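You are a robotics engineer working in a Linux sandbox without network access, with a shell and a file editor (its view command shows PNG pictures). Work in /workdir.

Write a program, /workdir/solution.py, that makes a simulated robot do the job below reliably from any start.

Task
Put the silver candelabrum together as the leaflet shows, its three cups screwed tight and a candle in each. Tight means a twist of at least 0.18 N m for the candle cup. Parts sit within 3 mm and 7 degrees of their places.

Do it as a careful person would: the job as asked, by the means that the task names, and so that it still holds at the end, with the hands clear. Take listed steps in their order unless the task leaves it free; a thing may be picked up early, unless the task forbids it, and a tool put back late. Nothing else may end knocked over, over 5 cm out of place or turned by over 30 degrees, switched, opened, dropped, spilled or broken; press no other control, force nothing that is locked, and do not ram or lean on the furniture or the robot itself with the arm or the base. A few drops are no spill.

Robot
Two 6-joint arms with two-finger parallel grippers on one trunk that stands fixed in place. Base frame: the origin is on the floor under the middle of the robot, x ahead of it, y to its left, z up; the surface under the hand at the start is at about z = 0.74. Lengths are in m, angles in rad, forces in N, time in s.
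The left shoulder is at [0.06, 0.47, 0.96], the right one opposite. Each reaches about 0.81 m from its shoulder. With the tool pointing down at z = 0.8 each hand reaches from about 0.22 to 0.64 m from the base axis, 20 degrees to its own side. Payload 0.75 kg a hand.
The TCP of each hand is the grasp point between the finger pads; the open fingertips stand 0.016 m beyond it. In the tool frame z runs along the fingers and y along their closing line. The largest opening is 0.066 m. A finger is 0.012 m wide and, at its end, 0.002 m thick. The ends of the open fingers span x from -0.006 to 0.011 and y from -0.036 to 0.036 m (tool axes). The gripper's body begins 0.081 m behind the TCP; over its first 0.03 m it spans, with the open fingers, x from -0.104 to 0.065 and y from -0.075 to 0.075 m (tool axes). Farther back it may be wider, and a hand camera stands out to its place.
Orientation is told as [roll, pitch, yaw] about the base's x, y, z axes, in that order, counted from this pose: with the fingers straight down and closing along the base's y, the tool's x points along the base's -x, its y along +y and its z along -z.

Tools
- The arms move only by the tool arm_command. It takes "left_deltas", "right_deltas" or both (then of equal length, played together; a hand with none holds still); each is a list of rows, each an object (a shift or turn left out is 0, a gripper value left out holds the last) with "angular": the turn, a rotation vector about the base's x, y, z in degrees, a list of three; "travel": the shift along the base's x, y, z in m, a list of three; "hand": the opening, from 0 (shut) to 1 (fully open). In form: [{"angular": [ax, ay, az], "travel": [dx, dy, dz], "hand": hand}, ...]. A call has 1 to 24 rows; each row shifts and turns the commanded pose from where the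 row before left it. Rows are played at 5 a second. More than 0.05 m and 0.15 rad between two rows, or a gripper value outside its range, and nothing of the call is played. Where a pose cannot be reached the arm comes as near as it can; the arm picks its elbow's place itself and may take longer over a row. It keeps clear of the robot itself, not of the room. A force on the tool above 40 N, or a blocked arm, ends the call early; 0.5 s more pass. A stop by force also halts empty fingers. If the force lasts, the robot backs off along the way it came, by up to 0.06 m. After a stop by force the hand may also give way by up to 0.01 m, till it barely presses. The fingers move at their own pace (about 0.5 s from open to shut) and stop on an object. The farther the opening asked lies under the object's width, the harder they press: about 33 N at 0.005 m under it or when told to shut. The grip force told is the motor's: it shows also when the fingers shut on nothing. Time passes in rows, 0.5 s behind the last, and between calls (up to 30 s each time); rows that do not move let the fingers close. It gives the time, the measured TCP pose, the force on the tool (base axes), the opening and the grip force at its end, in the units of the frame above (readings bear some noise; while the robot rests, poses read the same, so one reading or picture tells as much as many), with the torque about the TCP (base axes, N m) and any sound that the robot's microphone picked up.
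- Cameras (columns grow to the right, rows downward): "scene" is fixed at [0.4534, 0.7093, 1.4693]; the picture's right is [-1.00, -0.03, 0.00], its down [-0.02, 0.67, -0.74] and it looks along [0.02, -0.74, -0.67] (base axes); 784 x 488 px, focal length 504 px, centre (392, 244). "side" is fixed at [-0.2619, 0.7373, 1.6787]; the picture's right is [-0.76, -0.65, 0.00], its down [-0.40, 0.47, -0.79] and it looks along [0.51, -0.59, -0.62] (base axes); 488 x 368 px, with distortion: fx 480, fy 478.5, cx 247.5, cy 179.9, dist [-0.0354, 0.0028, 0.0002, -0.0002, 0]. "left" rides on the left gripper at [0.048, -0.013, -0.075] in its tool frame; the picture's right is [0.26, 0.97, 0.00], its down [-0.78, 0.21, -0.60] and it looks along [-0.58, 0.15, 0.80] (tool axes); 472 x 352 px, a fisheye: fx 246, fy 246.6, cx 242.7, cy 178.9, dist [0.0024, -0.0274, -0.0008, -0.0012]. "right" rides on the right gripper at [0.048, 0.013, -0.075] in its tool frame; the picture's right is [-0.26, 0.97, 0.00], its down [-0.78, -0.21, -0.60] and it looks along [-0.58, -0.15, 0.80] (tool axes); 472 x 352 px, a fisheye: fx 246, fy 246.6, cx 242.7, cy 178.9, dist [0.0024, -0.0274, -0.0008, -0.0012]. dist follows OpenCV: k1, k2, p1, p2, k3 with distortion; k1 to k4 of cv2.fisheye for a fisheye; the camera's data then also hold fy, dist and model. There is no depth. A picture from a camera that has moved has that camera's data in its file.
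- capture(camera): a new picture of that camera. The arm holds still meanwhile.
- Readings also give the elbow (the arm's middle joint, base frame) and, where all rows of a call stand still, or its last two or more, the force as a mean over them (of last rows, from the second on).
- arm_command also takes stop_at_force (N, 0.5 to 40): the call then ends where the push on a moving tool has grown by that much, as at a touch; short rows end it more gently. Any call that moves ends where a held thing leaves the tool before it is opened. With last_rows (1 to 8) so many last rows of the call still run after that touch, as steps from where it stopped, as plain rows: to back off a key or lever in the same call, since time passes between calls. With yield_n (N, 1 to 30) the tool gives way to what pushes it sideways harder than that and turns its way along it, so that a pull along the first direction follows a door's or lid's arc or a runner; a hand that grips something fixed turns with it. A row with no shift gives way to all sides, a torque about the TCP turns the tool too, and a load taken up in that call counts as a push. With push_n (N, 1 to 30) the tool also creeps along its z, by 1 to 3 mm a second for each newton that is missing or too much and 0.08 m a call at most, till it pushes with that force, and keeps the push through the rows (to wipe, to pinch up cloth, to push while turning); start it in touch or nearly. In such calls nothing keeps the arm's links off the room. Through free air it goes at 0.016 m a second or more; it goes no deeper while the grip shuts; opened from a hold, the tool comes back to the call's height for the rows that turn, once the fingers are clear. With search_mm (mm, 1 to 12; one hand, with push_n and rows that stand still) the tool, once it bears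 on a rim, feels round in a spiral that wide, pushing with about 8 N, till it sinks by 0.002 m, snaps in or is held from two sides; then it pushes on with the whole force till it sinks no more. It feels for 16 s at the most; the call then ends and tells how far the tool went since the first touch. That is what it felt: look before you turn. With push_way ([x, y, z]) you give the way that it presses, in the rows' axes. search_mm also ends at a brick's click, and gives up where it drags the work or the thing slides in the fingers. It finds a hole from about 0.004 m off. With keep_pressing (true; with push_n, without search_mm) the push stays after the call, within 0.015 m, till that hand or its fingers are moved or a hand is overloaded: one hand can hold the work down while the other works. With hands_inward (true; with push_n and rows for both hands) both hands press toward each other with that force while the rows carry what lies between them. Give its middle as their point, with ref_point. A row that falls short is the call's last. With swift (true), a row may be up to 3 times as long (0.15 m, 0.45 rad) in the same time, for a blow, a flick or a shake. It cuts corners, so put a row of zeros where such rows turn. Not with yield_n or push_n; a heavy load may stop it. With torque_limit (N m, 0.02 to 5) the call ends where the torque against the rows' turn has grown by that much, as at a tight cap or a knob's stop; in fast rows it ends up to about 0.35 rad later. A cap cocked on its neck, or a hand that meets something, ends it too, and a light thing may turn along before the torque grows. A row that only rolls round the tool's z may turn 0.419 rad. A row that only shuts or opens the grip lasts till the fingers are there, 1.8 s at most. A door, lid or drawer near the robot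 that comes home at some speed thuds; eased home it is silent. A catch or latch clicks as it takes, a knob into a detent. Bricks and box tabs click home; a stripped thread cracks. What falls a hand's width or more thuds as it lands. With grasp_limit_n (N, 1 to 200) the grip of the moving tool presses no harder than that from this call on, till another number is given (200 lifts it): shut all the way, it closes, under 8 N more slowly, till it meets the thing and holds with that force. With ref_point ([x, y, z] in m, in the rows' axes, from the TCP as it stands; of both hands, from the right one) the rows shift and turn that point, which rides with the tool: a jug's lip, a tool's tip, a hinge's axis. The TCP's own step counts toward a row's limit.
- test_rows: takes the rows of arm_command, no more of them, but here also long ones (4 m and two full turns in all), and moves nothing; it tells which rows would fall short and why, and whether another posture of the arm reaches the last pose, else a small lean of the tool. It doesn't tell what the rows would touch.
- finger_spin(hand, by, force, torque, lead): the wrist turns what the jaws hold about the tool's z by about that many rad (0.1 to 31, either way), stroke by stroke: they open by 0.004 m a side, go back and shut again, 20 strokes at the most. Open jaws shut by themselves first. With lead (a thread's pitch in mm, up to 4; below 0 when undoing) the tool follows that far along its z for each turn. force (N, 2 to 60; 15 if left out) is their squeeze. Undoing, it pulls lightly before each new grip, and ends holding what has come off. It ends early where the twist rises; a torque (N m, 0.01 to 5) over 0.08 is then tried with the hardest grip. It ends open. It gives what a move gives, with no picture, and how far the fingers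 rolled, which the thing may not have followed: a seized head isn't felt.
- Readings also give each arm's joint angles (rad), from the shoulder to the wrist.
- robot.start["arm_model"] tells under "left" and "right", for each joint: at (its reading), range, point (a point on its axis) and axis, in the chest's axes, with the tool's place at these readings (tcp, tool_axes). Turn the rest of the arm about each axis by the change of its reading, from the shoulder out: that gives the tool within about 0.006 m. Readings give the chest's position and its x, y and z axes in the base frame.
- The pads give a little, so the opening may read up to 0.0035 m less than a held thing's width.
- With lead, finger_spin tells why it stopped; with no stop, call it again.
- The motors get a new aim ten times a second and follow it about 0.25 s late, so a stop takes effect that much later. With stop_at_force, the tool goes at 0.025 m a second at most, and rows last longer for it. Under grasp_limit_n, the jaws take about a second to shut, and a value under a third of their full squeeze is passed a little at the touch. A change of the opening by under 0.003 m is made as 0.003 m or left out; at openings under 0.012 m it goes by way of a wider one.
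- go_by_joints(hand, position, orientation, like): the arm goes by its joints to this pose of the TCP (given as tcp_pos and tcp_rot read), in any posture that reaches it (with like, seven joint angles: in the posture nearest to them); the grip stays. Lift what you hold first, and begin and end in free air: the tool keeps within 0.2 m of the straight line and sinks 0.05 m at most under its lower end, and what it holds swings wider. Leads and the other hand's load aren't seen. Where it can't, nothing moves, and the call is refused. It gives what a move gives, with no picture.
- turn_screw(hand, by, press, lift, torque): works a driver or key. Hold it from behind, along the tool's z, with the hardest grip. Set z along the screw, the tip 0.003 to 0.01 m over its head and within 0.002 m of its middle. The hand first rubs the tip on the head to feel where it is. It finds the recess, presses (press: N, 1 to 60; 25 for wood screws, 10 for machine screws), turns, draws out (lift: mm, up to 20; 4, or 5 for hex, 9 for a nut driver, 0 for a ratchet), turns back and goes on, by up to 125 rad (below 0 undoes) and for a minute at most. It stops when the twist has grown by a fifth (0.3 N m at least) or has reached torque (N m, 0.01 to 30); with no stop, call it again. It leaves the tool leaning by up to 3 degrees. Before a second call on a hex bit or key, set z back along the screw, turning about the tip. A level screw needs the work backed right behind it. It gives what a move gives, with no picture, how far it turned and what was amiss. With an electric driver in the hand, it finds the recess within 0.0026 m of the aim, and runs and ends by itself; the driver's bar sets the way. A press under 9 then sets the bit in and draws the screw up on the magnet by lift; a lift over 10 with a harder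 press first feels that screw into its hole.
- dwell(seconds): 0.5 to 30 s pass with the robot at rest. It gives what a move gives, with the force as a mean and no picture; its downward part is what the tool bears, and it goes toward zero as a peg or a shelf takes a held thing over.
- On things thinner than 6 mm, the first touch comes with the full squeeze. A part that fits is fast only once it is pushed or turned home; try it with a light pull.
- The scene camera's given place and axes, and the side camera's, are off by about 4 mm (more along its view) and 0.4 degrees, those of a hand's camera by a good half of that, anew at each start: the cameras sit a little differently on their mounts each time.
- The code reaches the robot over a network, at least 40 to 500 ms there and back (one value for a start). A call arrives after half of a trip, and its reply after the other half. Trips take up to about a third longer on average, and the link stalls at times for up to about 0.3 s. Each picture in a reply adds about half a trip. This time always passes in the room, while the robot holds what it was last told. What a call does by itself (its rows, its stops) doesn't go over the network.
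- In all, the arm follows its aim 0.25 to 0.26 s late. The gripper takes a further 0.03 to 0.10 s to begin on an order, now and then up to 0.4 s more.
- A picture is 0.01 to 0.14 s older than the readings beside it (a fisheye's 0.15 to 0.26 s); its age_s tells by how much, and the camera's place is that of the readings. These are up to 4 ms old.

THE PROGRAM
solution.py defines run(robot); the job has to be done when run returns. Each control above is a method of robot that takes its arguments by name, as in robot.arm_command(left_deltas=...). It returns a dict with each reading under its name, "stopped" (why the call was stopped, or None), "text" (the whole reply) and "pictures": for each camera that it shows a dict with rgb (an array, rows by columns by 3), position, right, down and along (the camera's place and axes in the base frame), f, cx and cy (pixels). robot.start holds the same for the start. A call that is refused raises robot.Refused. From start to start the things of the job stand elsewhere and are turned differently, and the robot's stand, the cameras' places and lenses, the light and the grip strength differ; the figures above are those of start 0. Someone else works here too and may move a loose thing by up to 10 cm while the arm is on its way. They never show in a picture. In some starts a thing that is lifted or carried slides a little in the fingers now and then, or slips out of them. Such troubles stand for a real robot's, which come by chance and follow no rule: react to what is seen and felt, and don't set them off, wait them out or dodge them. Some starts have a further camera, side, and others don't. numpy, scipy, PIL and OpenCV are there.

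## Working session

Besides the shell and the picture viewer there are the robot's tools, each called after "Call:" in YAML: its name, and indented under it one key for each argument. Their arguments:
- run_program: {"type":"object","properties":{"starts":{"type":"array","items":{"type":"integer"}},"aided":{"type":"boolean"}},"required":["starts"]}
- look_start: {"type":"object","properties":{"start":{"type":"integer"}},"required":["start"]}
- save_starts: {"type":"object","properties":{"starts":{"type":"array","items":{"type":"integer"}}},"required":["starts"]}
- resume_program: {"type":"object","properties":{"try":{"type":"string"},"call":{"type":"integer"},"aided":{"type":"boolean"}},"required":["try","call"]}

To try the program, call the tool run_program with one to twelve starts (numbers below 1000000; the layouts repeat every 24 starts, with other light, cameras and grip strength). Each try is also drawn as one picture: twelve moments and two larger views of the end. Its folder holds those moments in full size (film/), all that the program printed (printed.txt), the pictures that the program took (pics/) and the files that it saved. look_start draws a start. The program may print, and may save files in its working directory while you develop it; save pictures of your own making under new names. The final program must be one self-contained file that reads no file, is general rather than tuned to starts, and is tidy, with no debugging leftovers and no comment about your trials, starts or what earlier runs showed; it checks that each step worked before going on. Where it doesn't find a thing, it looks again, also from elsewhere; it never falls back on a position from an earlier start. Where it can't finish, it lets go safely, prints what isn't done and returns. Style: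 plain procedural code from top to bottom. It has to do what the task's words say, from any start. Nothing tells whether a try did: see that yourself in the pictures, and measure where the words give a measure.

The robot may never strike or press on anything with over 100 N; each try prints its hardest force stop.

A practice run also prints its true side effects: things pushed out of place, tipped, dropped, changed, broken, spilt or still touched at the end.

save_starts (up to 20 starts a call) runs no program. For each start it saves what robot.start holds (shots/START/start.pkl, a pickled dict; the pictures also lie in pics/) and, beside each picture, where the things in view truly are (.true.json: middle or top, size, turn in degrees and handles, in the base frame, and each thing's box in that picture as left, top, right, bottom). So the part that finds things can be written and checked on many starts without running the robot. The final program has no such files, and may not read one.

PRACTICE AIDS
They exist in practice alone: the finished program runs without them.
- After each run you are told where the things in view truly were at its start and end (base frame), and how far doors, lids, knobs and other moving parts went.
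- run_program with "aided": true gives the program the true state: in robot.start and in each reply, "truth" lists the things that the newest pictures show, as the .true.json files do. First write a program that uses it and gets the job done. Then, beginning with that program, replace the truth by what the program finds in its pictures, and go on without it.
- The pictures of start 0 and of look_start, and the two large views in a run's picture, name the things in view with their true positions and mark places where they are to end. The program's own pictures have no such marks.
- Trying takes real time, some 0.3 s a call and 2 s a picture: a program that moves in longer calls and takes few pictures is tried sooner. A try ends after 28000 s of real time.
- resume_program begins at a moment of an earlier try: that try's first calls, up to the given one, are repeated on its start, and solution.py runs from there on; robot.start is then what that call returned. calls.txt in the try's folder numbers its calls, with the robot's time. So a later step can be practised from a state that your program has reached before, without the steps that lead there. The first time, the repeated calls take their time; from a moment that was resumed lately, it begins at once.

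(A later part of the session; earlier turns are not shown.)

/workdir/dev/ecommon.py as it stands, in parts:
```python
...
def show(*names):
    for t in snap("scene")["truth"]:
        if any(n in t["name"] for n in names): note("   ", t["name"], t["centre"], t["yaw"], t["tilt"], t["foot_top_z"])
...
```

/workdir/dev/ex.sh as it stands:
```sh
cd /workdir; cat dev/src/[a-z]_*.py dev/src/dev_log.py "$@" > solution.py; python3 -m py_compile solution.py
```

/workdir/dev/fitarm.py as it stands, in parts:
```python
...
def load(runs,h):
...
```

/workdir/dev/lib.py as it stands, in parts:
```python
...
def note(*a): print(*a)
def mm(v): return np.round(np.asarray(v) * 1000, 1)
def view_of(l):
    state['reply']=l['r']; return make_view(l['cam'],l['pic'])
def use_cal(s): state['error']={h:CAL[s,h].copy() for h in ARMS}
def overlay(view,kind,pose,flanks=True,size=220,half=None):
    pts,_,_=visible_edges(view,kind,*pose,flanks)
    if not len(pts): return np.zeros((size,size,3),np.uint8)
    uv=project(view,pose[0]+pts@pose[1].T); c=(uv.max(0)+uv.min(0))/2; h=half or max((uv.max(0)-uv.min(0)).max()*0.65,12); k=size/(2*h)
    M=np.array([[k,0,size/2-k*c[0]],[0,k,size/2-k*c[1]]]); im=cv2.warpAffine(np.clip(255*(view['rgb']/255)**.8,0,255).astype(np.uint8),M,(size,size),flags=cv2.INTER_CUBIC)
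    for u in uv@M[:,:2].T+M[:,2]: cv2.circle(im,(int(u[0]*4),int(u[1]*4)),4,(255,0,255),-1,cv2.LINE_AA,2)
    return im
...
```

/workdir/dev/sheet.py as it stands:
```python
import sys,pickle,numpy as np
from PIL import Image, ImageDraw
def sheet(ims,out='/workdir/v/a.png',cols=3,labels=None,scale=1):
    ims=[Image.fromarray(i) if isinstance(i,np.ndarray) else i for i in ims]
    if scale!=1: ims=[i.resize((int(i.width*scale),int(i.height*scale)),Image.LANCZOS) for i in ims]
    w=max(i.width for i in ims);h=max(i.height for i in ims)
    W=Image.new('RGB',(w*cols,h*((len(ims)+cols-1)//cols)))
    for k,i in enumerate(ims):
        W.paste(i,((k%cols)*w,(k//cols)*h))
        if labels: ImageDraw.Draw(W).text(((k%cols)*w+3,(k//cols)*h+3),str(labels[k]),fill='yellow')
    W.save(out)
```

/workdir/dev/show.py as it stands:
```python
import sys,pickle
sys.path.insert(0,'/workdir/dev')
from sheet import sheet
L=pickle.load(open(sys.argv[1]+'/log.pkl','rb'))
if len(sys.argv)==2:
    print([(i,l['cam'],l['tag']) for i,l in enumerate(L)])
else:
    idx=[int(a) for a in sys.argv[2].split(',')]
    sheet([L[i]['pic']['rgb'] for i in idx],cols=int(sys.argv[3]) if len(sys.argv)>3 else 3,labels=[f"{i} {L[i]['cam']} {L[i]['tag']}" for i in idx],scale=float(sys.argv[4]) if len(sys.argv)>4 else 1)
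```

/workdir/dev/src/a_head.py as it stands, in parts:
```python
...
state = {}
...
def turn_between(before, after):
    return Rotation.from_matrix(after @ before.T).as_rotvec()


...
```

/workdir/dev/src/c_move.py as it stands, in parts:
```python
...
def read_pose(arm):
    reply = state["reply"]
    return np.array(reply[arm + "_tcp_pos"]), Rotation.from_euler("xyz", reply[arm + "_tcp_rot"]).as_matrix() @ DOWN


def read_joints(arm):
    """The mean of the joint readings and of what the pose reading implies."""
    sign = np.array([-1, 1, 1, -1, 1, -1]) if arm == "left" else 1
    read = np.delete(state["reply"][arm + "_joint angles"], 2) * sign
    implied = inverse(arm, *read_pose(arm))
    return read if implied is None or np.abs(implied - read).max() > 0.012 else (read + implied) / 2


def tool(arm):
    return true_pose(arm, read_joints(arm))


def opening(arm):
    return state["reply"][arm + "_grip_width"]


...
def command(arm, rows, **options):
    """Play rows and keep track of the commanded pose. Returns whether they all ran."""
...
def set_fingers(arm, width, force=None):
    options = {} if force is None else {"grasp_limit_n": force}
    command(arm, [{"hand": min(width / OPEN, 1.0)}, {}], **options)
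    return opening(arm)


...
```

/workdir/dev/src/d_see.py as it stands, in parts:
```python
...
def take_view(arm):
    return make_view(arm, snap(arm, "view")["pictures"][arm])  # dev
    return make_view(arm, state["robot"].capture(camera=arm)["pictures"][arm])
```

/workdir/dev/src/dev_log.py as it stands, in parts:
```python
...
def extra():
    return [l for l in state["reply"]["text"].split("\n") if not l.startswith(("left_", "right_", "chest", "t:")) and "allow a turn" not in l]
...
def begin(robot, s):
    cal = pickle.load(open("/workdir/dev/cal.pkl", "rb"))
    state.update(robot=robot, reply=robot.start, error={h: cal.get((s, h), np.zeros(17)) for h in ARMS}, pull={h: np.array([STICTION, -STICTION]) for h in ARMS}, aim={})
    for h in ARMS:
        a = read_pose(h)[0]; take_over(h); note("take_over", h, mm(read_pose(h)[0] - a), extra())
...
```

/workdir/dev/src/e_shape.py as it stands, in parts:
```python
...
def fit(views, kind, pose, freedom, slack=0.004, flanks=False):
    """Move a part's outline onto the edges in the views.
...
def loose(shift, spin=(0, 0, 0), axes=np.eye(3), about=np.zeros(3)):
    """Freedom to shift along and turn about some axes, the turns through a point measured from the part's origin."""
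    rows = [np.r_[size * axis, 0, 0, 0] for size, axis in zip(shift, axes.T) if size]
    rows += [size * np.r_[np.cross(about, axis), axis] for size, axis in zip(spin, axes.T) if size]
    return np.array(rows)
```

```bash
cd /workdir; d=$(ls -d runs/* | tail -1); echo $d; cut -c1-300 $d/out.txt
```

```text
runs/016_start9
 461.8 take_over left [0.1 0.  0. ] []
 462.8 take_over right [ 0.   0.  -0.1] []
 462.8    cup [ 366.4 -109.6  899.3] 0.41 63
 466.5 roll 2.86 dt 2.1 q6 2.781 T [0.05, -0.07, 0.03] F [-2.8, -4.0, 2.8] w 0.0325 [ 369.1 -108.9  936.4] []
 466.5    cup [ 367.1 -108.3  900.4] 0.16 72
 468.1    cup [ 366.  -110.9  898.8] 0.46 102
 472.2 roll -5.60 dt 4.1 q6 -2.797 T [-0.03, 0.09, -0.01] F [1.6, 1.1, 0.6] w 0.0455 [ 369.7 -108.1  936.1] []
 477.1 roll 5.60 dt 3.6 q6 2.786 T [-0.14, 0.23, 0.04] F [1.5, 2.3, 0.3] w 0.0316 [ 367.4 -106.   936.1] []
 477.1    cup [ 365.  -112.   898.6] 0.46 75
 478.9    cup [ 362.8 -115.6  891.4] 0.17 105
 482.8 roll -5.60 dt 3.9 q6 -2.787 T [-0.11, 0.13, -0.05] F [2.0, 1.7, 0.9] w 0.0447 [ 369.2 -107.7  936.1] []
 487.7 roll 5.60 dt 3.5 q6 2.786 T [-0.04, 0.02, 0.0] F [0.2, 0.3, -0.1] w 0.0318 [ 368.3 -106.8  934.9] []
 487.7    cup [ 362.2 -115.8  889.9] 0.22 82
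 489.5    cup [ 362.3 -115.2  890. ] 0.21 105
 493.5 roll -5.60 dt 4.0 q6 -2.787 T [-0.06, 0.02, -0.01] F [-1.4, -1.8, 0.0] w 0.0448 [ 368.7 -107.8  935.2] []
 498.4 roll 5.60 dt 3.5 q6 2.782 T [-0.01, 0.09, 0.0] F [3.4, 1.9, 1.0] w 0.0325 [ 368.5 -107.7  934.6] []
 498.4    cup [ 361.9 -115.9  888.8] 0.2 89
 500.6    cup [ 362.1 -115.8  888.6] 0.21 105
 504.6 roll -5.60 dt 4.0 q6 -2.792 T [-0.24, 0.13, 0.01] F [2.6, 3.4, 2.1] w 0.0455 [ 368.8 -107.9  934.8] []
 509.5 roll 5.60 dt 3.6 q6 2.78 T [-0.05, 0.02, 0.05] F [2.0, 1.9, -0.6] w 0.0328 [ 368.6 -107.5  934.4] []
 509.5    cup [ 361.4 -117.2  884.8] 0.2 95
 511.3    cup [ 360.4 -118.1  881.1] 0.23 105
 515.2 roll -5.60 dt 3.9 q6 -2.789 T [0.17, -0.08, -0.03] F [-4.0, -3.7, -2.5] w 0.0447 [ 368.3 -107.9  934.6] []
 521.2 roll 5.60 dt 4.6 q6 2.797 T [0.03, 0.07, 0.04] F [-0.7, -1.3, 0.1] w 0.0318 [ 368.5 -107.4  933.9] []
 521.2    cup [ 359.8 -117.1  879.8] 0.27 95
 523.0    cup [ 359.7 -117.4  879.9] 0.26 105
 527.0 roll -5.60 dt 4.0 q6 -2.791 T [0.2, -0.11, 0.0] F [-4.1, -4.7, -2.5] w 0.0448 [ 368.6 -107.8  934.4] []
 534.4 roll 5.60 dt 6.0 q6 2.783 T [-0.08, 0.21, 0.07] F [-0.6, -1.5, 0.3] w 0.0325 [ 368.3 -107.1  934.1] []
 534.4    cup [ 360.1 -117.6  879.1] 0.26 96
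 536.1    cup [ 360.  -117.8  878.9] 0.23 105
 540.1 roll -5.60 dt 4.0 q6 -2.79 T [0.02, -0.06, 0.05] F [-1.7, -2.6, -1.3] w 0.0455 [ 368.8 -107.8  934.4] []
 547.4 roll 5.60 dt 5.9 q6 2.784 T [0.04, 0.26, 0.03] F [1.4, 1.0, -0.1] w 0.0328 [ 368.5 -107.1  934.1] []
 547.4    cup [ 360.4 -117.9  878.2] 0.23 99
 549.2    cup [ 360.  -117.8  877.7] 0.23 105
 553.1 roll -5.60 dt 3.9 q6 -2.791 T [0.14, -0.02, -0.01] F [0.6, -0.3, -0.7] w 0.0447 [ 368.8 -107.5  934.3] []
 560.5 roll 5.60 dt 6.0 q6 2.783 T [-0.01, 0.31, 0.02] F [2.5, 2.7, 0.4] w 0.0318 [ 368.3 -107.   933.7] []
 560.5    cup [ 359.8 -117.3  877.7] 0.25 96
 562.2    cup [ 359.8 -117.8  876.9] 0.23 105
 566.2 roll -5.60 dt 4.0 q6 -2.787 T [-0.11, 0.02, 0.03] F [2.7, 2.8, -0.3] w 0.0448 [ 368.9 -107.8  933.5] []
 567.5     candelabrum foot [0.369, -0.107, 0.822] -24.0 0 [0.74, 0.904]
 567.5     silver branch [0.369, -0.106, 0.856] 171.0 0 [0.83, 0.882]
 569.9 roll 0.03 dt 1.0 q6 -2.783 T [-0.37, 0.1, 0.08] F [3.3, 4.1, 1.7] w 0.0326 [ 368.2 -107.2  933.4] []
 570.8 roll 0.03 dt 0.9 q6 -2.752 T [-0.36, 0.18, 0.11] F [7.0, 7.2, 4.3] w 0.0326 [ 368.2 -107.2  933.4] []
 571.8 roll 0.03 dt 1.0 q6 -2.721 T [-0.39, 0.19, 0.11] F [6.6, 8.3, 5.4] w 0.0326 [ 368.6 -107.3  933.4] []
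 572.7 roll 0.03 dt 0.9 q6 -2.694 T [-0.36, 0.15, 0.04] F [6.4, 7.9, 5.1] w 0.0326 [ 368.4 -107.5  933.1] []
 573.7 roll 0.03 dt 1.0 q6 -2.664 T [-0.35, 0.13, 0.1] F [6.9, 7.4, 5.2] w 0.0326 [ 368.4 -107.5  933.6] []
 574.7 roll 0.03 dt 1.0 q6 -2.631 T [-0.35, 0.07, 0.08] F [2.1, 3.8, 1.4] w 0.0326 [ 368.5 -107.3  933.6] []
 575.6 roll 0.03 dt 0.9 q6 -2.603 T [-0.35, 0.2, 0.07] F [7.1, 8.5, 5.3] w 0.0326 [ 368.5 -107.3  933.6] []
 576.6 roll 0.03 dt 1.0 q6 -2.572 T [-0.36, 0.08, 0.06] F [2.8, 3.1, 1.7] w 0.0326 [ 368.3 -107.5  933.3] []
 577.5 roll 0.10 dt 0.9 q6 -2.464 T [0.4, -0.11, 0.03] F [-3.4, -4.1, -0.3] w 0.0326 [ 368.3 -107.2  933.6] []
 578.5 roll 0.10 dt 1.0 q6 -2.371 T [0.23, -0.32, 0.07] F [-4.3, -4.2, 0.5] w 0.0326 [ 368.5 -107.3  933.6] []
 579.7 roll 0.10 dt 1.2 q6 -2.267 T [-0.09, 0.12, 0.05] F [0.5, 0.2, 0.3] w 0.0326 [ 368.3 -107.5  933.6] []
 580.6 roll 0.10 dt 0.9 q6 -2.171 T [0.12, -0.07, 0.04] F [-1.3, -2.0, -0.3] w 0.0326 [ 368.3 -107.5  933.6] []
 581.8 roll 0.10 dt 1.2 q6 -2.06 T [0.05, 0.02, 0.08] F [1.3, -1.3, 0.2] w 0.0326 [ 368.3 -107.5  933.6] []
 582.7 roll 0.10 dt 0.9 q6 -1.971 T [-0.13, 0.08, 0.11] F [3.4, 2.3, 0.3] w 0.0326 [ 368.3 -107.5  933.6] []
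 582.7     candelabrum foot [0.369, -0.107, 0.822] -24.0 0 [0.74, 0.903]
 582.7     silver branch [0.369, -0.106, 0.856] 171.0 0 [0.83, 0.881]
```

```bash
cd /workdir; python3 dev/show.py runs/016_start9 0,2,4,6,8,10,12,14,18 3
```

```text
(no output)
```

View /workdir/v/a.png

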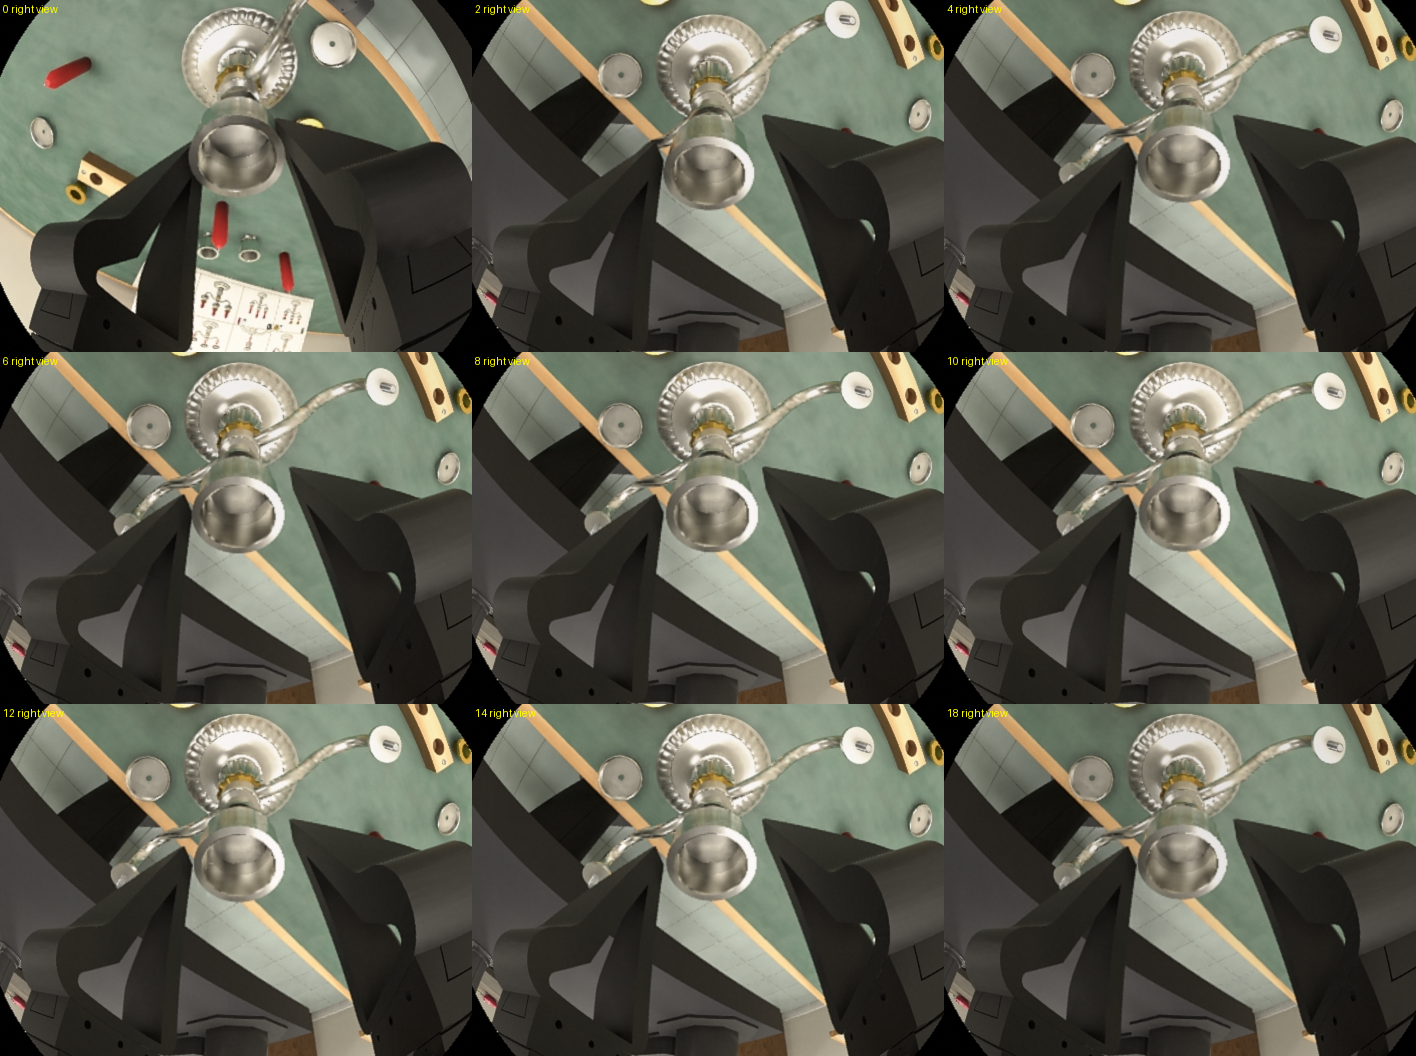

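```bash
cd /workdir; cat > dev/t1.py <<'E'
exec(open('/workdir/dev/lib.py').read())
use_cal(9); L=pickle.load(open('runs/016_start9/log.pkl','rb')); ims=[]
for i,l in enumerate(L):
    if l['cam']!='right': continue
    v=view_of(l); best=None
    for z in np.arange(.890,.906,.002):
      for dx,dy in ((0,0),(.002,0),(0,.002),(-.002,0),(0,-.002)):
        r=fit([v],'cup',(np.array([.368+dx,-.108+dy,z]),np.eye(3)),loose([.002,.002,.002]),0.002,False)
        if best is None or r[1]>best[1]: best=r
    p,a=tool('right')
    print(i,mm(best[0][0]),round(best[1],2),best[2],'in tool',mm((best[0][0]-p)@a),opening('right'))
    if i%4==0: ims.append(overlay(v,'cup',best[0],True,300))
sheet(ims,cols=5)
E
python3 dev/t1.py
```

```text
0 [ 367.2 -109.6  898.3] 0.47 50 in tool [ 3.2  0.1 36.5] 0.0325
1 [ 371.1 -105.9  900.8] 0.46 51 in tool [ 3.7  0.7 35.6] 0.0325
2 [ 366.1 -110.8  898.9] 0.55 70 in tool [-4.5 -2.  37.2] 0.0455
3 [ 365.4 -111.3  899.8] 0.47 53 in tool [-5.7  0.3 36.3] 0.0316
4 [ 368.1 -107.4  898.2] 0.57 70 in tool [-0.8 -0.1 37.4] 0.0447
5 [ 368.1 -108.1  896.6] 0.58 52 in tool [-1.3  0.4 38.3] 0.0318
6 [ 368.1 -107.7  896.4] 0.59 70 in tool [-0.7 -0.4 38.4] 0.0448
7 [ 368.5 -108.5  895.8] 0.55 54 in tool [-0.6  0.5 38.8] 0.0325
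8 [ 368.5 -108.5  895.5] 0.57 73 in tool [-0.8  0.5 39. ] 0.0455
9 [ 368.5 -108.5  895.2] 0.57 55 in tool [-0.9  0.4 39.3] 0.0328
10 [ 368.6 -108.4  895.3] 0.57 73 in tool [-0.8  0.5 39.2] 0.0447
11 [ 368.6 -108.1  893.9] 0.56 54 in tool [-0.4  0.5 40. ] 0.0318
12 [ 368.1 -108.1  893.8] 0.56 72 in tool [-0.7 -0.1 40.5] 0.0448
13 [ 368.2 -108.3  892.8] 0.59 54 in tool [-0.9  0.5 41.3] 0.0325
14 [ 368.4 -107.9  893.6] 0.57 73 in tool [-0.5  0.1 40.7] 0.0455
15 [ 368.3 -108.4  892.2] 0.57 56 in tool [-1.1  0.5 41.9] 0.0328
16 [ 368.4 -108.2  892.4] 0.6 73 in tool [-0.8  0.1 41.8] 0.0447
17 [ 368.  -108.7  891. ] 0.56 55 in tool [-1.4  0.6 42.7] 0.0318
18 [ 368.  -108.4  891.2] 0.57 72 in tool [-0.9 -0.6 42.5] 0.0448
```

View /workdir/v/a.png

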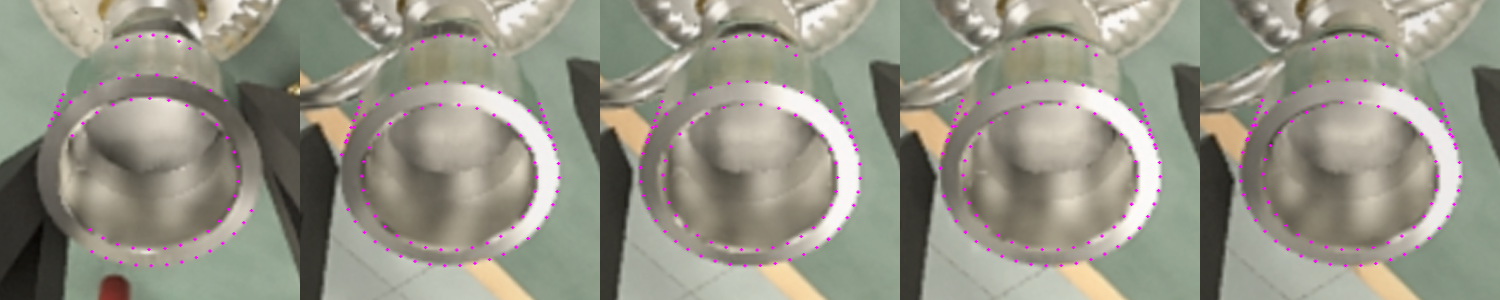

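```bash
cd /workdir; tail -3 runs/016_start9/calls.txt; cat > dev/e11.py <<'E'
def cupz(h):
    v = take_view(h); best = None
    for z in np.arange(.884, .896, .002):
        r = fit([v], "cup", (np.array([.3683, -.1083, z]), np.eye(3)), loose([.002, .002, .002]), 0.002, False)
        if best is None or r[1] > best[1]: best = r
    note("   cup", mm(best[0][0]), round(best[1], 2))
def roll(h, by, step=0.41, **kw):
    n = int(abs(by) / step) + 1; z = state["aim"][h][1][:, 2]; t = state["reply"]["t"]; q = read_joints(h)[5]
    ok = command(h, [{"angular": np.degrees(z * by / n).tolist()} for _ in range(n)], **kw)
    r = state["reply"]; note("roll %.2f" % by, kw, "dt %.1f" % (r["t"] - t), "did %.3f" % (read_joints(h)[5] - q), "T", r[h + "_ft_torque"], "F", r[h + "_contact_force"], "w", opening(h), mm(tool(h)[0]), extra()); return ok
def regrip(h):
    set_fingers(h, 0.045); roll(h, -2.8 - read_joints(h)[5]); set_fingers(h, 0)
def main(robot):
    begin(robot, 9); h = "right"
    set_fingers(h, 0.045); command(h, [{"travel": [0, 0, -0.006]}, {}]); set_fingers(h, 0, 200)
    for k in range(5):
        ok = roll(h, 2.8 - read_joints(h)[5], torque_limit=0.12)
        cupz(h); show("foot")
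        regrip(h)
        if not ok: break
    for lim in (0.15, 0.2, 0.25, 0.3, 0.4, 0.5, 0.7):
        roll(h, 1.0, 0.05, torque_limit=lim); cupz(h); show("foot"); regrip(h)
E
bash dev/ex.sh dev/ecommon.py dev/e11.py
```

```text
368 582.7 s arm_command
369 583.0 s capture
370 583.4 s capture
```

Call:
resume_program:
  try: "016_start9"
  call: 368
  aided: true

```text
start 9: the program ran to its end; ended at 669 s after 59 calls; force stops 0; side effects: cand cup1 is still touched; picture: runs/017_start9/film.png
truly, at the start (base frame, m): candelabrum foot middle [0.335, -0.169, 0.822], turned -11.0 degrees; reel collar middle [0.322, 0.359, 0.748], turned 144.0 degrees; fluted stem middle [0.355, 0.291, 0.764], turned -178.0 degrees; gilt knop middle [0.488, 0.149, 0.749], turned 62.0 degrees; silver branch middle [0.51, 0.423, 0.753], turned 153.0 degrees; plain riser middle [0.552, 0.241, 0.753], turned -69.0 degrees; drip pan middle [0.321, -0.33, 0.745], turned 173.0 degrees; gilt nozzle middle [0.459, -0.025, 0.751], turned 25.0 degrees; red candle middle [0.457, -0.275, 0.779], turned -109.0 degrees; drip pan middle [0.325, 0.171, 0.745], turned 40.0 degrees; gilt nozzle middle [0.384, -0.002, 0.751], turned 57.0 degrees; red candle middle [0.549, -0.016, 0.779], turned 132.0 degrees; drip pan middle [0.588, -0.32, 0.745], turned 113.0 degrees; gilt nozzle middle [0.656, -0.229, 0.751], turned 91.0 degrees; red candle middle [0.593, 0.145, 0.779], turned 178.0 degrees; candle cup middle [0.59, 0.063, 0.758], turned 171.0 degrees
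truly, at the end (base frame, m): candelabrum foot middle [0.359, -0.106, 0.823], turned -81.0 degrees; reel collar middle [0.359, -0.105, 0.775], turned -24.0 degrees; fluted stem middle [0.359, -0.106, 0.807], turned 160.0 degrees; gilt knop middle [0.359, -0.106, 0.84], turned -80.0 degrees; silver branch middle [0.36, -0.107, 0.857], turned 114.0 degrees; plain riser middle [0.36, -0.107, 0.88], turned 137.0 degrees; drip pan middle [0.287, -0.044, 0.745], turned 19.0 degrees; gilt nozzle middle [0.459, -0.025, 0.751], turned 25.0 degrees; red candle middle [0.457, -0.275, 0.779], turned -109.0 degrees; drip pan middle [0.325, 0.171, 0.745], turned 40.0 degrees; gilt nozzle middle [0.384, -0.002, 0.751], turned 57.0 degrees; red candle middle [0.549, -0.016, 0.779], turned 132.0 degrees; drip pan middle [0.588, -0.32, 0.745], turned 113.0 degrees; gilt nozzle middle [0.656, -0.229, 0.751], turned 91.0 degrees; red candle middle [0.593, 0.145, 0.779], turned 178.0 degrees; candle cup middle [0.59, 0.063, 0.758], turned 171.0 degrees
```

```bash
cd /workdir; d=$(ls -d runs/* | tail -1); echo $d; cut -c1-420 $d/out.txt
```

```text
runs/017_start9
 583.7 take_over left [ 0.  -0.1  0.1] []
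 584.7 take_over right [0. 0. 0.] []
 591.7 roll 4.77 {'torque_limit': 0.12} dt 3.2 did 4.745 T [0.01, -0.21, 0.14] F [0.5, 1.2, -0.1] w 0.0322 [ 368.7 -106.7  930.7] []
 591.7    cup [ 368.5 -108.5  890.3] 0.58
 591.7     candelabrum foot [0.369, -0.107, 0.822] -27.0 0 [0.74, 0.903]
 597.4 roll -5.59 {} dt 3.5 did -5.568 T [0.0, -0.05, 0.02] F [-1.3, -0.1, -1.0] w 0.0452 [ 368.6 -107.7  929.7] []
 600.4 right 14 {'torque_limit': 0.12} stopped in row 3 (right hand): the torque grew by the amount asked; the commanded pose is now the measured one []
 600.4 roll 5.59 {'torque_limit': 0.12} dt 1.6 did 0.846 T [-0.23, 0.18, -0.31] F [3.4, 4.5, 2.7] w 0.0318 [ 368.4 -107.5  929.7] ['stopped in row 3 (right hand): the torque grew by the amount asked; the commanded pose is now the measured one']
 600.4    cup [ 367.4 -107.2  889.9] 0.46
 600.4     candelabrum foot [0.369, -0.107, 0.822] -27.0 0 [0.74, 0.903]
 603.9 roll -0.84 {} dt 1.3 did -0.843 T [0.16, -0.22, 0.01] F [-6.1, -6.6, -3.0] w 0.0448 [ 367.  -108.   929.7] []
 606.5 right 21 {'torque_limit': 0.15} stopped in row 3 (right hand): the torque grew by the amount asked; the commanded pose is now the measured one []
 606.5 roll 1.00 {'torque_limit': 0.15} dt 1.2 did 0.031 T [-0.24, 0.06, -0.23] F [2.4, 3.9, 2.5] w 0.0328 [ 367.3 -107.9  930.2] ['stopped in row 3 (right hand): the torque grew by the amount asked; the commanded pose is now the measured one']
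 606.5    cup [ 368.5 -107.4  891.2] 0.33
 606.5     candelabrum foot [0.369, -0.107, 0.822] -27.0 0 [0.74, 0.903]
 610.1 roll -0.01 {} dt 1.2 did -0.006 T [-0.18, 0.1, -0.01] F [3.8, 4.2, 1.6] w 0.0447 [ 367.2 -108.4  929.8] []
 612.7 right 21 {'torque_limit': 0.2} stopped in row 3 (right hand): the torque grew by the amount asked; the commanded pose is now the measured one []
 612.7 roll 1.00 {'torque_limit': 0.2} dt 1.2 did 0.035 T [-0.29, 0.13, -0.18] F [2.7, 3.7, 2.1] w 0.0328 [ 366.6 -108.5  929.8] ['stopped in row 3 (right hand): the torque grew by the amount asked; the commanded pose is now the measured one']
 612.7    cup [ 368.3 -107.6  891.5] 0.35
 612.7     candelabrum foot [0.369, -0.107, 0.822] -27.0 0 [0.74, 0.903]
 615.9 roll -0.03 {} dt 1.0 did -0.027 T [-0.09, 0.0, -0.01] F [-1.6, -1.9, 0.3] w 0.0448 [ 366.8 -108.2  930.1] []
 621.1 right 21 {'torque_limit': 0.25} stopped in row 10 (right hand): the torque grew by the amount asked; the commanded pose is now the measured one []
 621.1 roll 1.00 {'torque_limit': 0.25} dt 3.4 did 0.359 T [-0.22, 0.08, -0.35] F [2.3, 2.8, 1.8] w 0.0321 [ 366.5 -107.9  929.8] ['stopped in row 10 (right hand): the torque grew by the amount asked; the commanded pose is now the measured one']
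 621.1    cup [ 367.7 -107.6  889.9] 0.48
 621.1     candelabrum foot [0.369, -0.107, 0.822] -27.0 0 [0.74, 0.903]
 624.2 roll -0.33 {} dt 0.9 did -0.334 T [-0.18, 0.04, 0.01] F [2.5, 3.7, 0.8] w 0.0449 [ 365.8 -107.4  929.8] []
 629.5 right 21 {'torque_limit': 0.3} stopped in row 11 (right hand): the torque grew by the amount asked; the commanded pose is now the measured one []
 629.5 roll 1.00 {'torque_limit': 0.3} dt 3.9 did 0.459 T [-0.26, 0.13, -0.13] F [3.7, 4.5, 2.7] w 0.0319 [ 365.6 -108.2  930. ] ['stopped in row 11 (right hand): the torque grew by the amount asked; the commanded pose is now the measured one']
 629.5    cup [ 367.6 -108.2  890.3] 0.46
 629.5     candelabrum foot [0.369, -0.107, 0.822] -30.0 0 [0.74, 0.903]
 632.8 roll -0.44 {} dt 1.1 did -0.440 T [0.06, -0.13, 0.02] F [-1.4, -0.5, -1.3] w 0.0449 [ 365.  -107.8  929.9] []
 640.4 roll 1.00 {'torque_limit': 0.4} dt 6.2 did 0.985 T [0.05, -0.1, 0.27] F [-3.9, -4.0, -0.2] w 0.0321 [ 364.1 -108.7  929.3] []
 640.4    cup [ 368.3 -108.   893.5] 0.21
 640.4     candelabrum foot [0.368, -0.11, 0.822] -53.0 0 [0.74, 0.903]
 643.9 roll -1.00 {} dt 1.4 did -0.989 T [0.02, -0.07, 0.0] F [-3.2, -2.4, -1.9] w 0.0449 [ 364.4 -108.   929.7] []
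 652.7 roll 1.00 {'torque_limit': 0.5} dt 6.9 did 0.990 T [0.32, -0.33, 0.24] F [-8.0, -8.7, -2.1] w 0.0326 [ 365.6 -109.6  929. ] []
 652.7    cup [ 367.6 -108.4  891.1] 0.19
 652.7     candelabrum foot [0.364, -0.108, 0.822] -71.0 0 [0.74, 0.904]
 657.1 roll -0.99 {} dt 1.3 did -0.974 T [0.01, -0.1, 0.0] F [-2.0, -2.3, -0.7] w 0.0447 [ 364.5 -108.1  929.3] []
 663.8 roll 1.00 {'torque_limit': 0.7} dt 5.3 did 1.002 T [0.2, -0.09, 0.02] F [-0.6, -2.8, 1.7] w 0.0288 [ 367.4 -110.9  928.8] []
 663.8    cup [ 367.8 -108.5  888.4] 0.19
 663.8     candelabrum foot [0.358, -0.105, 0.822] -81.0 0 [0.74, 0.904]
 667.2 roll -1.01 {} dt 1.4 did -1.007 T [0.1, -0.15, -0.02] F [-5.0, -2.9, -1.4] w 0.0447 [ 364.1 -107.7  929.4] []
```

```bash
cd /workdir; head -12 runs/017_start9/calls.txt | head -1; awk '$2>584 && $2<601' runs/017_start9/calls.txt; python3 - <<'E'
s=open('/workdir/dev/e11.py').read()
s=s[:s.index('def main')]+'''
def step(h, by):
    z = state["aim"][h][1][:, 2]
    command(h, [{"angular": np.degrees(z * by).tolist()}])
    r = state["reply"]; lag = turn_between(read_pose(h)[1], state["aim"][h][1]) @ z
    t1 = r[h + "_ft_torque"][2]; r2 = state["robot"].dwell(seconds=0.5)
    note("step", by, "q6 %.3f lag %.3f" % (read_joints(h)[5], lag), "T", t1, r2[h + "_ft_torque"][2], "F", r2.get(h + "_mean force"), "w", opening(h), r[h + "_finger_force"], mm(tool(h)[0]), extra())
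def main(robot):
    begin(robot, 9); h = "right"
    set_fingers(h, 0, 200)
    command(h, [{"travel": [0, 0, -0.014]}, {}])
    for k in range(24):
        step(h, 0.1)
        if k % 4 == 3: show("foot")
    command(h, [{"travel": [0, 0, 0.014]}, {}]); set_fingers(h, 0.045); set_fingers(h, 0); command(h, [{"travel": [0, 0, -0.014]}, {}])
    for k in range(20):
        step(h, -0.1)
        if k % 4 == 3: show("foot")
'''
open('/workdir/dev/e12.py','w').write(s)
E
bash dev/ex.sh dev/ecommon.py dev/e12.py
```

```text
1 0.9 s go_by_joints
370 584.7 s go_by_joints
371 586.0 s arm_command
372 587.2 s arm_command
373 588.5 s arm_command
374 591.7 s arm_command
375 592.0 s capture
376 592.4 s capture
377 593.9 s arm_command
378 597.4 s arm_command
379 598.8 s arm_command
380 600.4 s arm_command
381 600.7 s capture
```

Call:
resume_program:
  try: "017_start9"
  call: 378
  aided: true

```text
start 9: the program ran to its end; ended at 712 s after 107 calls; force stops 0; side effects: cand cup1 is still touched; picture: runs/018_start9/film.png
truly, at the start (base frame, m): candelabrum foot middle [0.335, -0.169, 0.822], turned -11.0 degrees; reel collar middle [0.322, 0.359, 0.748], turned 144.0 degrees; fluted stem middle [0.355, 0.291, 0.764], turned -178.0 degrees; gilt knop middle [0.488, 0.149, 0.749], turned 62.0 degrees; silver branch middle [0.51, 0.423, 0.753], turned 153.0 degrees; plain riser middle [0.552, 0.241, 0.753], turned -69.0 degrees; drip pan middle [0.321, -0.33, 0.745], turned 173.0 degrees; gilt nozzle middle [0.459, -0.025, 0.751], turned 25.0 degrees; red candle middle [0.457, -0.275, 0.779], turned -109.0 degrees; drip pan middle [0.325, 0.171, 0.745], turned 40.0 degrees; gilt nozzle middle [0.384, -0.002, 0.751], turned 57.0 degrees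; red candle middle [0.549, -0.016, 0.779], turned 132.0 degrees; drip pan middle [0.588, -0.32, 0.745], turned 113.0 degrees; gilt nozzle middle [0.656, -0.229, 0.751], turned 91.0 degrees; red candle middle [0.593, 0.145, 0.779], turned 178.0 degrees; candle cup middle [0.59, 0.063, 0.758], turned 171.0 degrees
truly, at the end (base frame, m): candelabrum foot middle [0.376, -0.087, 0.822], turned -30.0 degrees; reel collar middle [0.376, -0.087, 0.774], turned 27.0 degrees; fluted stem middle [0.376, -0.087, 0.806], turned -150.0 degrees; gilt knop middle [0.376, -0.087, 0.839], turned -30.0 degrees; silver branch middle [0.376, -0.087, 0.856], turned 164.0 degrees; plain riser middle [0.376, -0.087, 0.879], turned -173.0 degrees; drip pan middle [0.287, -0.044, 0.745], turned 19.0 degrees; gilt nozzle middle [0.459, -0.025, 0.751], turned 25.0 degrees; red candle middle [0.457, -0.275, 0.779], turned -109.0 degrees; drip pan middle [0.325, 0.171, 0.745], turned 40.0 degrees; gilt nozzle middle [0.384, -0.002, 0.751], turned 57.0 degrees; red candle middle [0.549, -0.016, 0.779], turned 132.0 degrees; drip pan middle [0.588, -0.32, 0.745], turned 113.0 degrees; gilt nozzle middle [0.656, -0.229, 0.751], turned 91.0 degrees; red candle middle [0.593, 0.145, 0.779], turned 178.0 degrees; candle cup middle [0.59, 0.063, 0.758], turned 171.0 degrees
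```

```bash
cd /workdir; d=$(ls -d runs/* | tail -1); echo $d; cut -c1-220 $d/out.txt
```

```text
runs/018_start9
 598.4 take_over left [0.1 0.  0. ] []
 599.4 take_over right [-0.1 -0.2  0. ] []
 603.0 step 0.1 q6 -2.704 lag 0.012 T 0.12 0.0 F [2.46, 1.73, 10.16] w 0.0326 21.1 [ 369.7 -107.   926.8] []
 605.2 step 0.1 q6 -2.598 lag 0.008 T 0.08 0.07 F [3.83, 2.97, 10.59] w 0.0321 21.4 [ 370.7 -107.   926.7] []
 607.4 step 0.1 q6 -2.501 lag 0.012 T 0.13 0.13 F [1.17, -0.46, 7.81] w 0.0319 20.8 [ 370.8 -107.2  926.3] []
 609.6 step 0.1 q6 -2.407 lag 0.018 T 0.16 0.14 F [-3.29, -5.43, 5.02] w 0.0318 21.1 [ 371.  -107.4  926.3] []
 609.6     candelabrum foot [0.369, -0.107, 0.822] -27.0 0 [0.74, 0.903]
 612.2 step 0.1 q6 -2.308 lag 0.019 T 0.12 0.11 F [0.71, -0.71, 7.82] w 0.0319 21.3 [ 370.8 -107.7  926.3] []
 614.5 step 0.1 q6 -2.210 lag 0.020 T 0.17 0.17 F [2.37, 1.23, 9.7] w 0.0318 21.4 [ 370.7 -107.8  925.8] []
 616.7 step 0.1 q6 -2.112 lag 0.022 T 0.23 0.2 F [-2.93, -5.63, 4.45] w 0.0318 21.0 [ 370.8 -107.9  925.7] []
 618.9 step 0.1 q6 -2.007 lag 0.017 T 0.27 0.21 F [2.61, 0.81, 7.92] w 0.0318 20.8 [ 370.9 -108.2  925.6] []
 618.9     candelabrum foot [0.369, -0.107, 0.822] -27.0 0 [0.74, 0.903]
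 621.6 step 0.1 q6 -1.921 lag 0.030 T 0.33 0.27 F [2.44, 0.38, 9.23] w 0.0318 21.2 [ 371.5 -108.5  925.5] []
 624.0 step 0.1 q6 -1.799 lag 0.008 T 0.07 0.12 F [4.42, 1.23, 10.79] w 0.0316 21.2 [ 372.5 -109.9  925.2] []
 626.5 step 0.1 q6 -1.704 lag 0.008 T 0.13 0.13 F [1.54, -3.71, 8.93] w 0.0309 21.5 [ 373.3 -111.2  925.2] []
 628.7 step 0.1 q6 -1.606 lag 0.011 T 0.22 0.14 F [-0.32, -3.3, 10.23] w 0.0307 20.8 [ 372.1 -109.9  924.9] []
 628.7     candelabrum foot [0.367, -0.105, 0.822] -30.0 0 [0.74, 0.904]
 631.4 step 0.1 q6 -1.506 lag 0.015 T 0.2 0.17 F [-2.2, -4.63, 6.45] w 0.0305 20.8 [ 371.1 -109.3  924.7] []
 633.6 step 0.1 q6 -1.400 lag 0.010 T 0.18 0.14 F [-2.19, -3.89, 7.65] w 0.0302 21.4 [ 370.3 -108.8  924.6] []
 635.9 step 0.1 q6 -1.308 lag 0.018 T 0.25 0.18 F [-3.16, -5.03, 5.11] w 0.0301 21.0 [ 369.3 -108.3  924.4] []
 638.1 step 0.1 q6 -1.208 lag 0.018 T 0.24 0.16 F [-3.35, -4.8, 6.48] w 0.0293 21.0 [ 368.5 -108.3  924.4] []
 638.1     candelabrum foot [0.364, -0.098, 0.822] -37.0 0 [0.74, 0.904]
 640.7 step 0.1 q6 -1.103 lag 0.011 T 0.17 0.16 F [-1.0, -2.36, 9.75] w 0.0277 20.9 [ 368.3 -109.4  924.3] []
 642.9 step 0.1 q6 -1.007 lag 0.016 T 0.23 0.12 F [-0.36, -1.52, 10.31] w 0.0267 20.7 [ 368.2 -109.7  923.9] []
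 645.1 step 0.1 q6 -0.904 lag 0.013 T 0.1 0.1 F [-4.46, -3.9, 7.59] w 0.0263 21.1 [ 365.8 -107.8  923.9] []
 647.3 step 0.1 q6 -0.801 lag 0.015 T 0.15 0.12 F [-5.64, -2.34, 4.71] w 0.0259 21.4 [ 363.8 -105.9  923.5] []
 647.3     candelabrum foot [0.362, -0.09, 0.822] -44.0 1 [0.74, 0.905]
 650.7 right 1 {} stopped in row 1 (right hand): the held thing left the tool; the commanded pose is now the measured one []
 650.7 step 0.1 q6 -0.695 lag 0.000 T -0.03 -0.02 F [3.27, 1.28, 2.37] w 0.0 14.5 [ 373.1 -112.6  923.2] ['stopped in row 1 (right hand): the held thing left the tool; the commanded pose is now the measured one']
 652.9 step 0.1 q6 -0.605 lag 0.009 T 0.08 0.04 F [-0.48, -2.05, 0.55] w 0.0 14.9 [ 373.  -113.2  922.7] []
 655.1 step 0.1 q6 -0.499 lag 0.008 T 0.03 0.04 F [0.42, -1.55, 2.04] w 0.0 15.2 [ 372.2 -112.9  922.5] []
 657.4 step 0.1 q6 -0.405 lag 0.015 T 0.13 0.13 F [-0.78, -1.83, 0.58] w 0.0 14.8 [ 372.  -112.9  922.6] []
 657.4     candelabrum foot [0.377, -0.087, 0.822] -30.0 0 [0.74, 0.904]
 665.7 step -0.1 q6 -0.483 lag -0.005 T -0.04 -0.02 F [2.85, 1.53, 8.59] w 0.0 16.6 [ 372.5 -112.   927.6] []
 668.0 step -0.1 q6 -0.587 lag -0.004 T -0.02 -0.01 F [3.16, 1.25, 7.32] w 0.0 16.4 [ 373.  -111.9  927.5] []
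 670.2 step -0.1 q6 -0.691 lag -0.004 T 0.01 -0.03 F [5.22, 3.49, 8.09] w 0.0 16.3 [ 374.1 -112.4  927. ] []
 672.4 step -0.1 q6 -0.785 lag -0.010 T 0.02 -0.04 F [1.12, -1.08, 2.39] w 0.0 17.2 [ 374.3 -112.6  927.1] []
 672.4     candelabrum foot [0.377, -0.087, 0.822] -30.0 0 [0.74, 0.903]
 675.0 step -0.1 q6 -0.893 lag -0.005 T -0.01 0.0 F [-0.39, -2.97, 1.04] w 0.0 16.3 [ 374.5 -112.8  927.2] []
 677.2 step -0.1 q6 -0.990 lag -0.009 T -0.04 -0.02 F [0.83, -2.31, 1.67] w 0.0 16.4 [ 375.  -113.3  926.6] []
 679.5 step -0.1 q6 -1.086 lag -0.015 T -0.06 -0.02 F [1.82, -1.56, 2.27] w 0.0 16.1 [ 375.7 -114.   926.6] []
 681.7 step -0.1 q6 -1.191 lag -0.012 T -0.08 -0.08 F [1.77, -2.46, 1.77] w 0.0 16.4 [ 376.4 -114.6  926.6] []
 681.7     candelabrum foot [0.377, -0.087, 0.822] -30.0 0 [0.74, 0.904]
 684.3 step -0.1 q6 -1.297 lag -0.011 T -0.05 -0.03 F [4.73, 0.55, 3.35] w 0.0 16.6 [ 376.9 -115.1  926.6] []
 686.5 step -0.1 q6 -1.389 lag -0.018 T -0.12 -0.05 F [2.34, -3.84, 1.16] w 0.0 16.5 [ 377.  -115.3  926.5] []
 688.7 step -0.1 q6 -1.497 lag -0.013 T -0.04 0.02 F [1.76, -3.69, 1.1] w 0.0 16.9 [ 377.4 -115.7  926.5] []
 691.0 step -0.1 q6 -1.599 lag -0.013 T -0.01 -0.05 F [-2.18, -8.03, -1.09] w 0.0 16.6 [ 377.5 -116.1  926.5] []
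 691.0     candelabrum foot [0.376, -0.087, 0.822] -30.0 0 [0.74, 0.904]
 693.6 step -0.1 q6 -1.695 lag -0.017 T -0.08 -0.05 F [-2.1, -7.55, -1.47] w 0.0 16.6 [ 377.5 -115.8  926.9] []
 695.8 step -0.1 q6 -1.798 lag -0.014 T -0.03 -0.04 F [-7.72, -10.94, -2.28] w 0.0 16.7 [ 377.3 -115.7  927.2] []
 698.1 step -0.1 q6 -1.897 lag -0.009 T -0.03 0.0 F [-5.2, -7.89, 0.59] w 0.0 16.7 [ 372.8 -113.2  928. ] []
 700.3 step -0.1 q6 -2.001 lag -0.006 T -0.01 -0.08 F [-2.25, -3.99, 2.1] w 0.0 16.9 [ 372.3 -112.5  928.1] []
 700.3     candelabrum foot [0.376, -0.087, 0.822] -30.0 0 [0.74, 0.903]
 702.9 step -0.1 q6 -2.094 lag -0.012 T -0.02 -0.04 F [-4.13, -6.08, 0.37] w 0.0 16.6 [ 372.6 -112.4  928.1] []
 705.1 step -0.1 q6 -2.204 lag -0.002 T -0.05 -0.04 F [-4.71, -6.65, 0.02] w 0.0 16.6 [ 372.7 -112.3  928.1] []
 707.4 step -0.1 q6 -2.301 lag -0.005 T 0.0 -0.03 F [-2.33, -4.36, 1.54] w 0.0 17.1 [ 372.6 -112.4  927.5] []
 709.8 step -0.1 q6 -2.403 lag -0.005 T -0.04 -0.01 F [-1.79, -3.1, 3.2] w 0.0 16.7 [ 372.9 -112.3  927.6] []
 709.8     candelabrum foot [0.376, -0.087, 0.822] -30.0 0 [0.74, 0.903]
```

```bash
cd /workdir; for d in runs/003_start0 runs/004_start0 runs/004_start17 runs/004_start9 runs/006_start17 runs/005_start9; do echo $d; python3 - $d <<'E'
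import pickle,sys
try:
    L=pickle.load(open(sys.argv[1]+'/log.pkl','rb'))
    print(sorted({(h[0],l['r'][h+'_grip_width'],l['r'][h+'_finger_force']) for l in L if 'r' in l for h in ('left','right') if l['r'].get(h+'_finger_force',0)>3})[:14])
except Exception as e: print(e)
E
done; grep -o "presses.\{0,80\}\|about [0-9]* N.\{0,40\}" -r shots/9/*.txt shots/0/*.txt 2>/dev/null | head; python3 - <<'E'
import pickle
for s in (0,9):
    d=pickle.load(open(f'/workdir/shots/{s}/start.pkl','rb')); print([k for k in d if not k.startswith(('left_','right_'))]); print(d['text'][:1500] if s==9 else '')
E
```

```text
runs/003_start0
[Errno 2] No such file or directory: 'runs/003_start0/log.pkl'
runs/004_start0
[]
runs/004_start17
[]
runs/004_start9
[]
runs/006_start17
[]
runs/005_start9
[('l', 0.0, 16.8)]
['stopped', 'text', 't', 'chest position', 'chest axes', 'pictures', 'arm_model']

['stopped', 'text', 't', 'chest position', 'chest axes', 'pictures', 'arm_model']
t: 0.0
left_tcp_pos: [0.2821, 0.0671, 1.0541]
left_tcp_rot: [0.014, 0.007, -0.002]
left_contact_force: [0.7, -0.3, 0.5]
left_ft_torque: [-0.01, 0.01, 0.01]
left_grip_width: 0.0659
left_finger_force: 0.1
left_joint angles: [1.066, 0.374, 0.0, 1.075, 0.0, 1.707, 1.065]
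left_elbow: [0.14, 0.3249, 1.2181]
right_tcp_pos: [0.3146, -0.1624, 1.0434]
right_tcp_rot: [-0.008, 0.007, 0.002]
right_contact_force: [1.1, 0.6, -0.7]
right_ft_torque: [0.02, -0.03, 0.0]
right_grip_width: 0.0659
right_finger_force: 0.0
right_joint angles: [0.88, 0.143, 0.0, 1.447, 0.002, 1.564, 0.876]
right_elbow: [0.1252, -0.392, 1.2481]
chest position: [0.0001, 0.0001, 0.9599]
chest axes: [[1.0, 0.0, 0.0], [0.0, 1.0, 0.0], [0.0, 0.0, 1.0]]
```

```bash
cd /workdir; cat > dev/e13.py <<'E'
def main(robot):
    state.update(robot=robot, reply=robot.start)
    out = []
    for kw, hand in (({}, 0), ({}, 1), ({"grasp_limit_n": 25}, 0), ({}, 1), ({"grasp_limit_n": 200}, 0)):
        r = robot.arm_command(left_deltas=[{"hand": hand}, {}, {}], right_deltas=[{"hand": hand}, {}, {}], **kw)
        if hand == 0: out.append((kw, r["left_finger_force"], r["right_finger_force"]))
    print(out)
E
bash dev/ex.sh dev/e13.py
```

```text
(no output)
```

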